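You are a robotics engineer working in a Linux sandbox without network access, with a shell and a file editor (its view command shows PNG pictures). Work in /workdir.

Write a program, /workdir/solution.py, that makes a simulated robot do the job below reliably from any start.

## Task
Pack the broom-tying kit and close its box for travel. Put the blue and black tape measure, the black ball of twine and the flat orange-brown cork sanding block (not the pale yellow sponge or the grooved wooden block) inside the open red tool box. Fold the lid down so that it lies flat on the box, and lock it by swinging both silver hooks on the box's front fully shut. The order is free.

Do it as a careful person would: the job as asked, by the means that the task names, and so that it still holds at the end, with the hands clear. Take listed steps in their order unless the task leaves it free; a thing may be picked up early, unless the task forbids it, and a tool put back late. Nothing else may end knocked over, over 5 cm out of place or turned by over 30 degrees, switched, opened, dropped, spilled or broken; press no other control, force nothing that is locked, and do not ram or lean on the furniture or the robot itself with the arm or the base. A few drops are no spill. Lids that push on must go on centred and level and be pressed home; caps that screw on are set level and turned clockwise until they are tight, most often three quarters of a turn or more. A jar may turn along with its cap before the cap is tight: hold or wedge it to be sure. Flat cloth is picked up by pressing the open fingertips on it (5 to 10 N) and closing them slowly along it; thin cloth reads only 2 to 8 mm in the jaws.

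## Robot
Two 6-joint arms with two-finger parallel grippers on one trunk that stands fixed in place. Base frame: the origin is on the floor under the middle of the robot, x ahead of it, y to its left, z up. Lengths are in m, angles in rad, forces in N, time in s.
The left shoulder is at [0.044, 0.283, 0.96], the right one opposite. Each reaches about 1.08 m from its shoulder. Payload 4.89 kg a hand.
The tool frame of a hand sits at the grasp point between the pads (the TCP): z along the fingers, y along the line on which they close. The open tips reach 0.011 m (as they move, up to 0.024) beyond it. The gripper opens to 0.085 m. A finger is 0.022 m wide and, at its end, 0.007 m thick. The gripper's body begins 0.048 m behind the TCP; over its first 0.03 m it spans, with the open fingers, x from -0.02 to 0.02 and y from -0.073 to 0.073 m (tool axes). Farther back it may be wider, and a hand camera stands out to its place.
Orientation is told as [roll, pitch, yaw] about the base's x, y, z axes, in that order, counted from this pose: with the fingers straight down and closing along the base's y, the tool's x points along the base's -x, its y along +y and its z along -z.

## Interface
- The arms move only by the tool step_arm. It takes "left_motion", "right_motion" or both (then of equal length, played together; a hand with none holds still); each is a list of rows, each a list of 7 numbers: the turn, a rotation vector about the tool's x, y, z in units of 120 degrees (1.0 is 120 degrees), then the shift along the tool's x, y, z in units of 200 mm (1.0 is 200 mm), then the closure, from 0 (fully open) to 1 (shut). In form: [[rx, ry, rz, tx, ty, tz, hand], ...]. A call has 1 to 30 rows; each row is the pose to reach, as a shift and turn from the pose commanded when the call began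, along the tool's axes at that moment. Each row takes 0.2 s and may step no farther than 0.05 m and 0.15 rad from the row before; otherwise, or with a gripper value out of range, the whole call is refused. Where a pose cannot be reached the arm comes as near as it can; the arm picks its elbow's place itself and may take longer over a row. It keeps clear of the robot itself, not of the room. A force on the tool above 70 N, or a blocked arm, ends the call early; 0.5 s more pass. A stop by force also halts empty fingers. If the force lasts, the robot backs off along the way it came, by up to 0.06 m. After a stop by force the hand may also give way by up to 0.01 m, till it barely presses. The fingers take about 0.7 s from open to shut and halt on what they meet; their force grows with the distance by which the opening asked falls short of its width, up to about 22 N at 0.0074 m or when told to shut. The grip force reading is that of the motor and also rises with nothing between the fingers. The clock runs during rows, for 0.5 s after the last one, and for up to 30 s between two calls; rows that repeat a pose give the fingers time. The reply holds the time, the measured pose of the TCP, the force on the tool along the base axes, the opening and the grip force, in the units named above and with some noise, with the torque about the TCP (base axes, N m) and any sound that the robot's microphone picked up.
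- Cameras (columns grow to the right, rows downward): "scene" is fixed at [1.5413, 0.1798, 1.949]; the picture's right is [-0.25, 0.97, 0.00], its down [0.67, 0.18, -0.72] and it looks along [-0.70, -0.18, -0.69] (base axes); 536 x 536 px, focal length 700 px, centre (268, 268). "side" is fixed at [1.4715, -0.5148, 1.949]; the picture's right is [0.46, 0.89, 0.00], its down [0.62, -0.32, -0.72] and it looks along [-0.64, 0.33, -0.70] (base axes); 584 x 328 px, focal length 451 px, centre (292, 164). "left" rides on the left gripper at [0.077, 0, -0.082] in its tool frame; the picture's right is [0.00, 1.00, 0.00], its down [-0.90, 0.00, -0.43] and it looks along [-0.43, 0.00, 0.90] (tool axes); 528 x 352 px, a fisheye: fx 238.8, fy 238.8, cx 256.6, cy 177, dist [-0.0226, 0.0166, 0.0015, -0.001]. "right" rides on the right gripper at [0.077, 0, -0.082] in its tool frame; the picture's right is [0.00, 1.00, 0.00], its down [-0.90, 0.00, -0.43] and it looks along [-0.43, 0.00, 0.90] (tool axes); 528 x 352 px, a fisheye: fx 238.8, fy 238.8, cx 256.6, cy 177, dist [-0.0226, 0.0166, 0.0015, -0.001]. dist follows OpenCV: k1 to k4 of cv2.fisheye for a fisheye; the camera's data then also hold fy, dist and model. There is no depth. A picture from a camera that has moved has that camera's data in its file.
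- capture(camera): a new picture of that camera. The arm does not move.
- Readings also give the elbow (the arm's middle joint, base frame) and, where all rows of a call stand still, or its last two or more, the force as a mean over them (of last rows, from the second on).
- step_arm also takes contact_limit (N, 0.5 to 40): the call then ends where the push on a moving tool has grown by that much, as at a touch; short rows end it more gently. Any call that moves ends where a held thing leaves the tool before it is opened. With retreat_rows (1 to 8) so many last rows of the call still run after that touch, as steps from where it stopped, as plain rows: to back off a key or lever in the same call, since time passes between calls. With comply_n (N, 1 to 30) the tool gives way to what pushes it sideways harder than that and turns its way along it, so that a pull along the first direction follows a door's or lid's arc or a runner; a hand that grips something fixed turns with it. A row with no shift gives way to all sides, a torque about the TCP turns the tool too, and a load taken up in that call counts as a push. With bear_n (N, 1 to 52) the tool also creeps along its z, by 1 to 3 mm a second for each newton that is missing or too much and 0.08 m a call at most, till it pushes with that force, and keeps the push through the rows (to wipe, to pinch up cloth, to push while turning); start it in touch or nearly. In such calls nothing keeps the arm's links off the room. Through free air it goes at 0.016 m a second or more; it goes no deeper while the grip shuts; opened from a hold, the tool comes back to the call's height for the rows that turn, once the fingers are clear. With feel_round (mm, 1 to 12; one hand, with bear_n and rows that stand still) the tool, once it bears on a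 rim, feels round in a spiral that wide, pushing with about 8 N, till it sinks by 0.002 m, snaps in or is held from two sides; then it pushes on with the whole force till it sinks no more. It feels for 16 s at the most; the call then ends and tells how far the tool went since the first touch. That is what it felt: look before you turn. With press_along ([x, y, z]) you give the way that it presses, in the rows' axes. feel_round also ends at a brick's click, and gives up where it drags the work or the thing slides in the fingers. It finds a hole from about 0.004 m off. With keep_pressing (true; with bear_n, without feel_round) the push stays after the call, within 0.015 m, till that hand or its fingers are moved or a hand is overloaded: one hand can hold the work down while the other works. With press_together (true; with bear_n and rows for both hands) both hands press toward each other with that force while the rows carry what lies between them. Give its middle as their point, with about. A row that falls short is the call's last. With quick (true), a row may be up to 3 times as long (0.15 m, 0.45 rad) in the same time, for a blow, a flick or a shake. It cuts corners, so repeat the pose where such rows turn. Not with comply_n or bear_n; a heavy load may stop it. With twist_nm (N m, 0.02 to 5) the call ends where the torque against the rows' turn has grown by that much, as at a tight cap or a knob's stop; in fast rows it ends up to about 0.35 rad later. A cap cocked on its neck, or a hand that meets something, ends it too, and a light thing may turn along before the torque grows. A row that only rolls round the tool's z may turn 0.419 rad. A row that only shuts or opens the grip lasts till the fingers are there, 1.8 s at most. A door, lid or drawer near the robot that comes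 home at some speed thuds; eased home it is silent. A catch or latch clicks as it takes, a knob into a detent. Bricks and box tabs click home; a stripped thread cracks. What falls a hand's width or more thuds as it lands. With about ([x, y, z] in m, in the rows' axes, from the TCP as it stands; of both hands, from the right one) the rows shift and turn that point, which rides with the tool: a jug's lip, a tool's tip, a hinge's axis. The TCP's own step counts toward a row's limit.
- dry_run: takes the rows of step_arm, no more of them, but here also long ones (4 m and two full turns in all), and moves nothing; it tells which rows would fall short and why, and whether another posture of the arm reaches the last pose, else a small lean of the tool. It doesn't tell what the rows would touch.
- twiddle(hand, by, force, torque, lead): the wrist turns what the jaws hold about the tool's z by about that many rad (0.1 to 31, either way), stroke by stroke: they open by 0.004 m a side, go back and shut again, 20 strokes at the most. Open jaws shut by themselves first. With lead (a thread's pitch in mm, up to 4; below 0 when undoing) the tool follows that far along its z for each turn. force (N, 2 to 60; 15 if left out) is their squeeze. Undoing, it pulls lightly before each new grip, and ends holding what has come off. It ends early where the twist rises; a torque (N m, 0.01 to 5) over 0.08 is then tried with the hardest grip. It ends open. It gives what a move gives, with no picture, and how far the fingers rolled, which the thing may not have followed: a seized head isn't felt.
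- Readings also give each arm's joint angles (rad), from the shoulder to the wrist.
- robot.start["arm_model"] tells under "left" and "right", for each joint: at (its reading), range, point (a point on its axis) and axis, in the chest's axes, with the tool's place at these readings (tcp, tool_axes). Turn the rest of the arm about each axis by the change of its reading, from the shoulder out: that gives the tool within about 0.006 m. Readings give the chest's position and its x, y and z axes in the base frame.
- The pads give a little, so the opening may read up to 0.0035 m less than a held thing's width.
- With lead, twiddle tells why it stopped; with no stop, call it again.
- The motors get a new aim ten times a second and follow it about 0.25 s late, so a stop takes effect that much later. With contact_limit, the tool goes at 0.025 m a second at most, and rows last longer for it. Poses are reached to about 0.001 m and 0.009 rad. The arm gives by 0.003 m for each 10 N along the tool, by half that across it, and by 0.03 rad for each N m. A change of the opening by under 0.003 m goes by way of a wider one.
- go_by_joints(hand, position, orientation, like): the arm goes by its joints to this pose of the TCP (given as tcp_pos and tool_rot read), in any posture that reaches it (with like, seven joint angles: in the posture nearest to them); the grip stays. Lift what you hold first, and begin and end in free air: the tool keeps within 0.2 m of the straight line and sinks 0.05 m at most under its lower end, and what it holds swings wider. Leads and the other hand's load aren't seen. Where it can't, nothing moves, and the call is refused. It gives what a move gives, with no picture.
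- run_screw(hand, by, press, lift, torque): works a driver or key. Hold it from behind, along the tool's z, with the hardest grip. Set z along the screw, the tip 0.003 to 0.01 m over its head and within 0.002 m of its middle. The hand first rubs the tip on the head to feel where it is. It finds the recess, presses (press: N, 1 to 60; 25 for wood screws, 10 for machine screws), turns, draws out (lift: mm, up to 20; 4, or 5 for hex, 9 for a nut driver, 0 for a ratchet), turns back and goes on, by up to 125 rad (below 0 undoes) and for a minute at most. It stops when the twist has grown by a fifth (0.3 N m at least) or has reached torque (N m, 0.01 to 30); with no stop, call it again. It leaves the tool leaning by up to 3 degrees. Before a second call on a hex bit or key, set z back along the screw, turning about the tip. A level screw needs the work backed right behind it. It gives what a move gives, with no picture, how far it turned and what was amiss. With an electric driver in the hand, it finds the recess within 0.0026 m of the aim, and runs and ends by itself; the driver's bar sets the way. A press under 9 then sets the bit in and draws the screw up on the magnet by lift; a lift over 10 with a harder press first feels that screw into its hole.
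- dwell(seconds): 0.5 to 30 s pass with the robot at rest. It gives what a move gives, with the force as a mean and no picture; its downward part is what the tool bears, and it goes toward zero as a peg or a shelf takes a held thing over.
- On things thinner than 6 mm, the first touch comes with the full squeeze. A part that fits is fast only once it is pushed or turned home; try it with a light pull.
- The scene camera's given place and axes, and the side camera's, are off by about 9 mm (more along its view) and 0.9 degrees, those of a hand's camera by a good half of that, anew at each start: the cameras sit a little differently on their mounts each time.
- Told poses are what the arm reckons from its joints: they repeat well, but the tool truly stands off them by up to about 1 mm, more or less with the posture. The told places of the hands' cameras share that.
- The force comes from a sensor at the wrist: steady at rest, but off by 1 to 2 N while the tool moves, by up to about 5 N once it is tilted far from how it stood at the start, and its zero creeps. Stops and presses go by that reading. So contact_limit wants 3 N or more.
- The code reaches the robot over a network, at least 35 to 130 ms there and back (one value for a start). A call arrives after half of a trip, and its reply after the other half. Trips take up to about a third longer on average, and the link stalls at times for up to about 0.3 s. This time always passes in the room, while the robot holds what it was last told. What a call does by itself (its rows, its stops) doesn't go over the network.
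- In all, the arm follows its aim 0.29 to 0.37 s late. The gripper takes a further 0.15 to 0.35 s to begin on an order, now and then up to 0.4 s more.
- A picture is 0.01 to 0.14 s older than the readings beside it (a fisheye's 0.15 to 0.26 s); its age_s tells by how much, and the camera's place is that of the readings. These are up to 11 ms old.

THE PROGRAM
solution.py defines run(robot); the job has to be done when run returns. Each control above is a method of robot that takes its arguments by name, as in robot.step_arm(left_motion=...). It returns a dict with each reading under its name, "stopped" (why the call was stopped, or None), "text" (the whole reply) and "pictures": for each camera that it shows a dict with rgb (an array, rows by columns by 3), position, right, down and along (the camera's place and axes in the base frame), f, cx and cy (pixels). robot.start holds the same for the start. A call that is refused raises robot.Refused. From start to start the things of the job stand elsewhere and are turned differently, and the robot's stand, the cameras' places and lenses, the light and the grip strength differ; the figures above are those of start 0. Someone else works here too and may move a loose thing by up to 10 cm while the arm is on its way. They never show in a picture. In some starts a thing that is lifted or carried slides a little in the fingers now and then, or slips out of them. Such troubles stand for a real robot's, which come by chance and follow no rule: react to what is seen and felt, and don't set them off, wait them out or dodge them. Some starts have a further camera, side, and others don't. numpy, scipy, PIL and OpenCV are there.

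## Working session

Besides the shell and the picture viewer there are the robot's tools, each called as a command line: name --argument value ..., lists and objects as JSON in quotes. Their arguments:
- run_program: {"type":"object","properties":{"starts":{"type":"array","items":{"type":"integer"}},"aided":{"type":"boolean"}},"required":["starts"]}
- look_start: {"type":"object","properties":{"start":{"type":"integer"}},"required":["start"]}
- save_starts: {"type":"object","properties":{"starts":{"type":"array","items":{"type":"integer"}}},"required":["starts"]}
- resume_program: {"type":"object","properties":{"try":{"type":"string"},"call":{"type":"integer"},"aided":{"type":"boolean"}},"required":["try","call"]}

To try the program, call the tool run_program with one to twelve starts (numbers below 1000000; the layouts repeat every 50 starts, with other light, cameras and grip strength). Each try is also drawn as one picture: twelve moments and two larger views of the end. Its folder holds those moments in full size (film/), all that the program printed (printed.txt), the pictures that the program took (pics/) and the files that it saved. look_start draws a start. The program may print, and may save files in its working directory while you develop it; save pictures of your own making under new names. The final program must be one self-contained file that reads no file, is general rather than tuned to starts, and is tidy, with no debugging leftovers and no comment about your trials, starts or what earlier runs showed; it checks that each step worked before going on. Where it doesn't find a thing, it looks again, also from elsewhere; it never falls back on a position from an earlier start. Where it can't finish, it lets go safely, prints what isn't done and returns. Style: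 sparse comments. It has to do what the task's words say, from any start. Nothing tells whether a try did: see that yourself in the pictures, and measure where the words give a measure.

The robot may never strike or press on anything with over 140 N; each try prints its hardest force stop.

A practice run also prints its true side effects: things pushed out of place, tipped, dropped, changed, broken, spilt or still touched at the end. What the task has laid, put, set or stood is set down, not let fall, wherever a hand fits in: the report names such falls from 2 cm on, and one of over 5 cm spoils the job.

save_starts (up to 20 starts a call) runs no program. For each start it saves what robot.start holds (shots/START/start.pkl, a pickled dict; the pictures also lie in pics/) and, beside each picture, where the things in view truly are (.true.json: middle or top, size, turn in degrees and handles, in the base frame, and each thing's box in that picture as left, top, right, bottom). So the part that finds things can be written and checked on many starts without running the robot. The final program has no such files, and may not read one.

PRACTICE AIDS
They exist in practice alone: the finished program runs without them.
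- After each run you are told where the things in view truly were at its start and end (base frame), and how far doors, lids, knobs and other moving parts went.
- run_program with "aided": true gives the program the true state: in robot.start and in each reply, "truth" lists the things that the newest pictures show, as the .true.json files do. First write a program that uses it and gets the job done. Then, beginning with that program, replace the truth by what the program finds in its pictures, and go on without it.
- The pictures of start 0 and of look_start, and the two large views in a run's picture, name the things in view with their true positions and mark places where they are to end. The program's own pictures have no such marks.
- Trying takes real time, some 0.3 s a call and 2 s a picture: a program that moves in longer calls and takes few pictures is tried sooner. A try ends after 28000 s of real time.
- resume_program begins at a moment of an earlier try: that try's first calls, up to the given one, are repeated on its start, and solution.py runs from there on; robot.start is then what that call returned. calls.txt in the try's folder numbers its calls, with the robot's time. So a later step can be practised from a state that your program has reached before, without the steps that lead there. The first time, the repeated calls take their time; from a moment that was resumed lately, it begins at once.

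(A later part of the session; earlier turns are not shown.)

View /workdir/view/pics45.png

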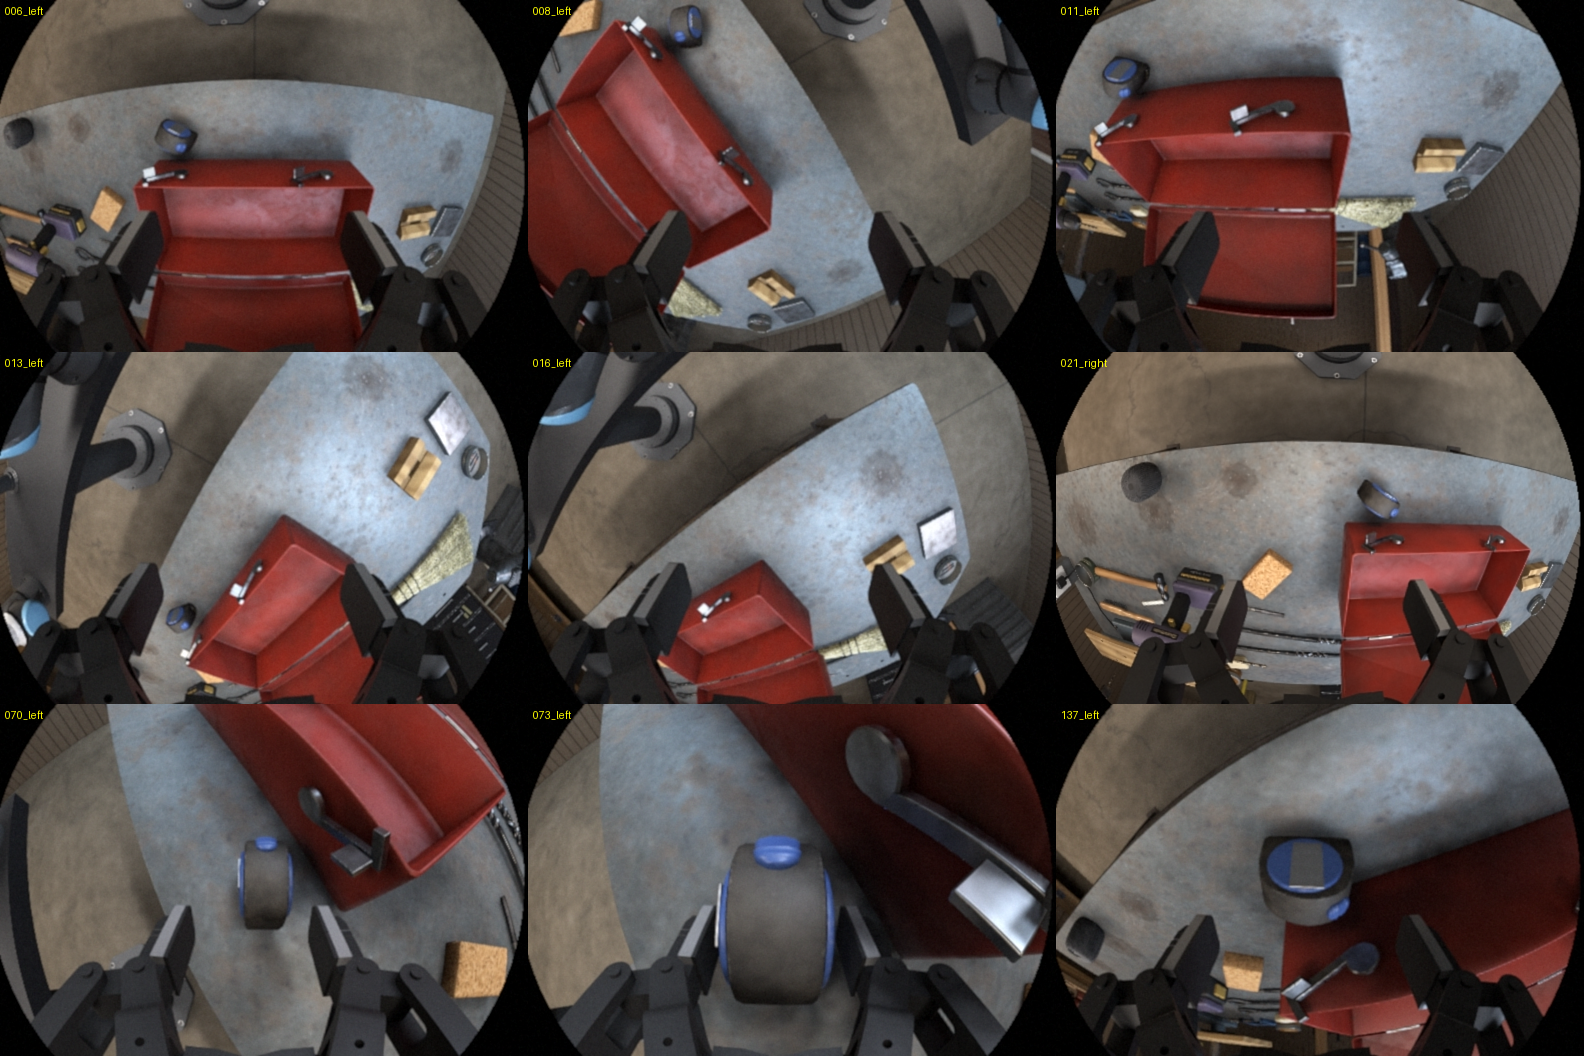

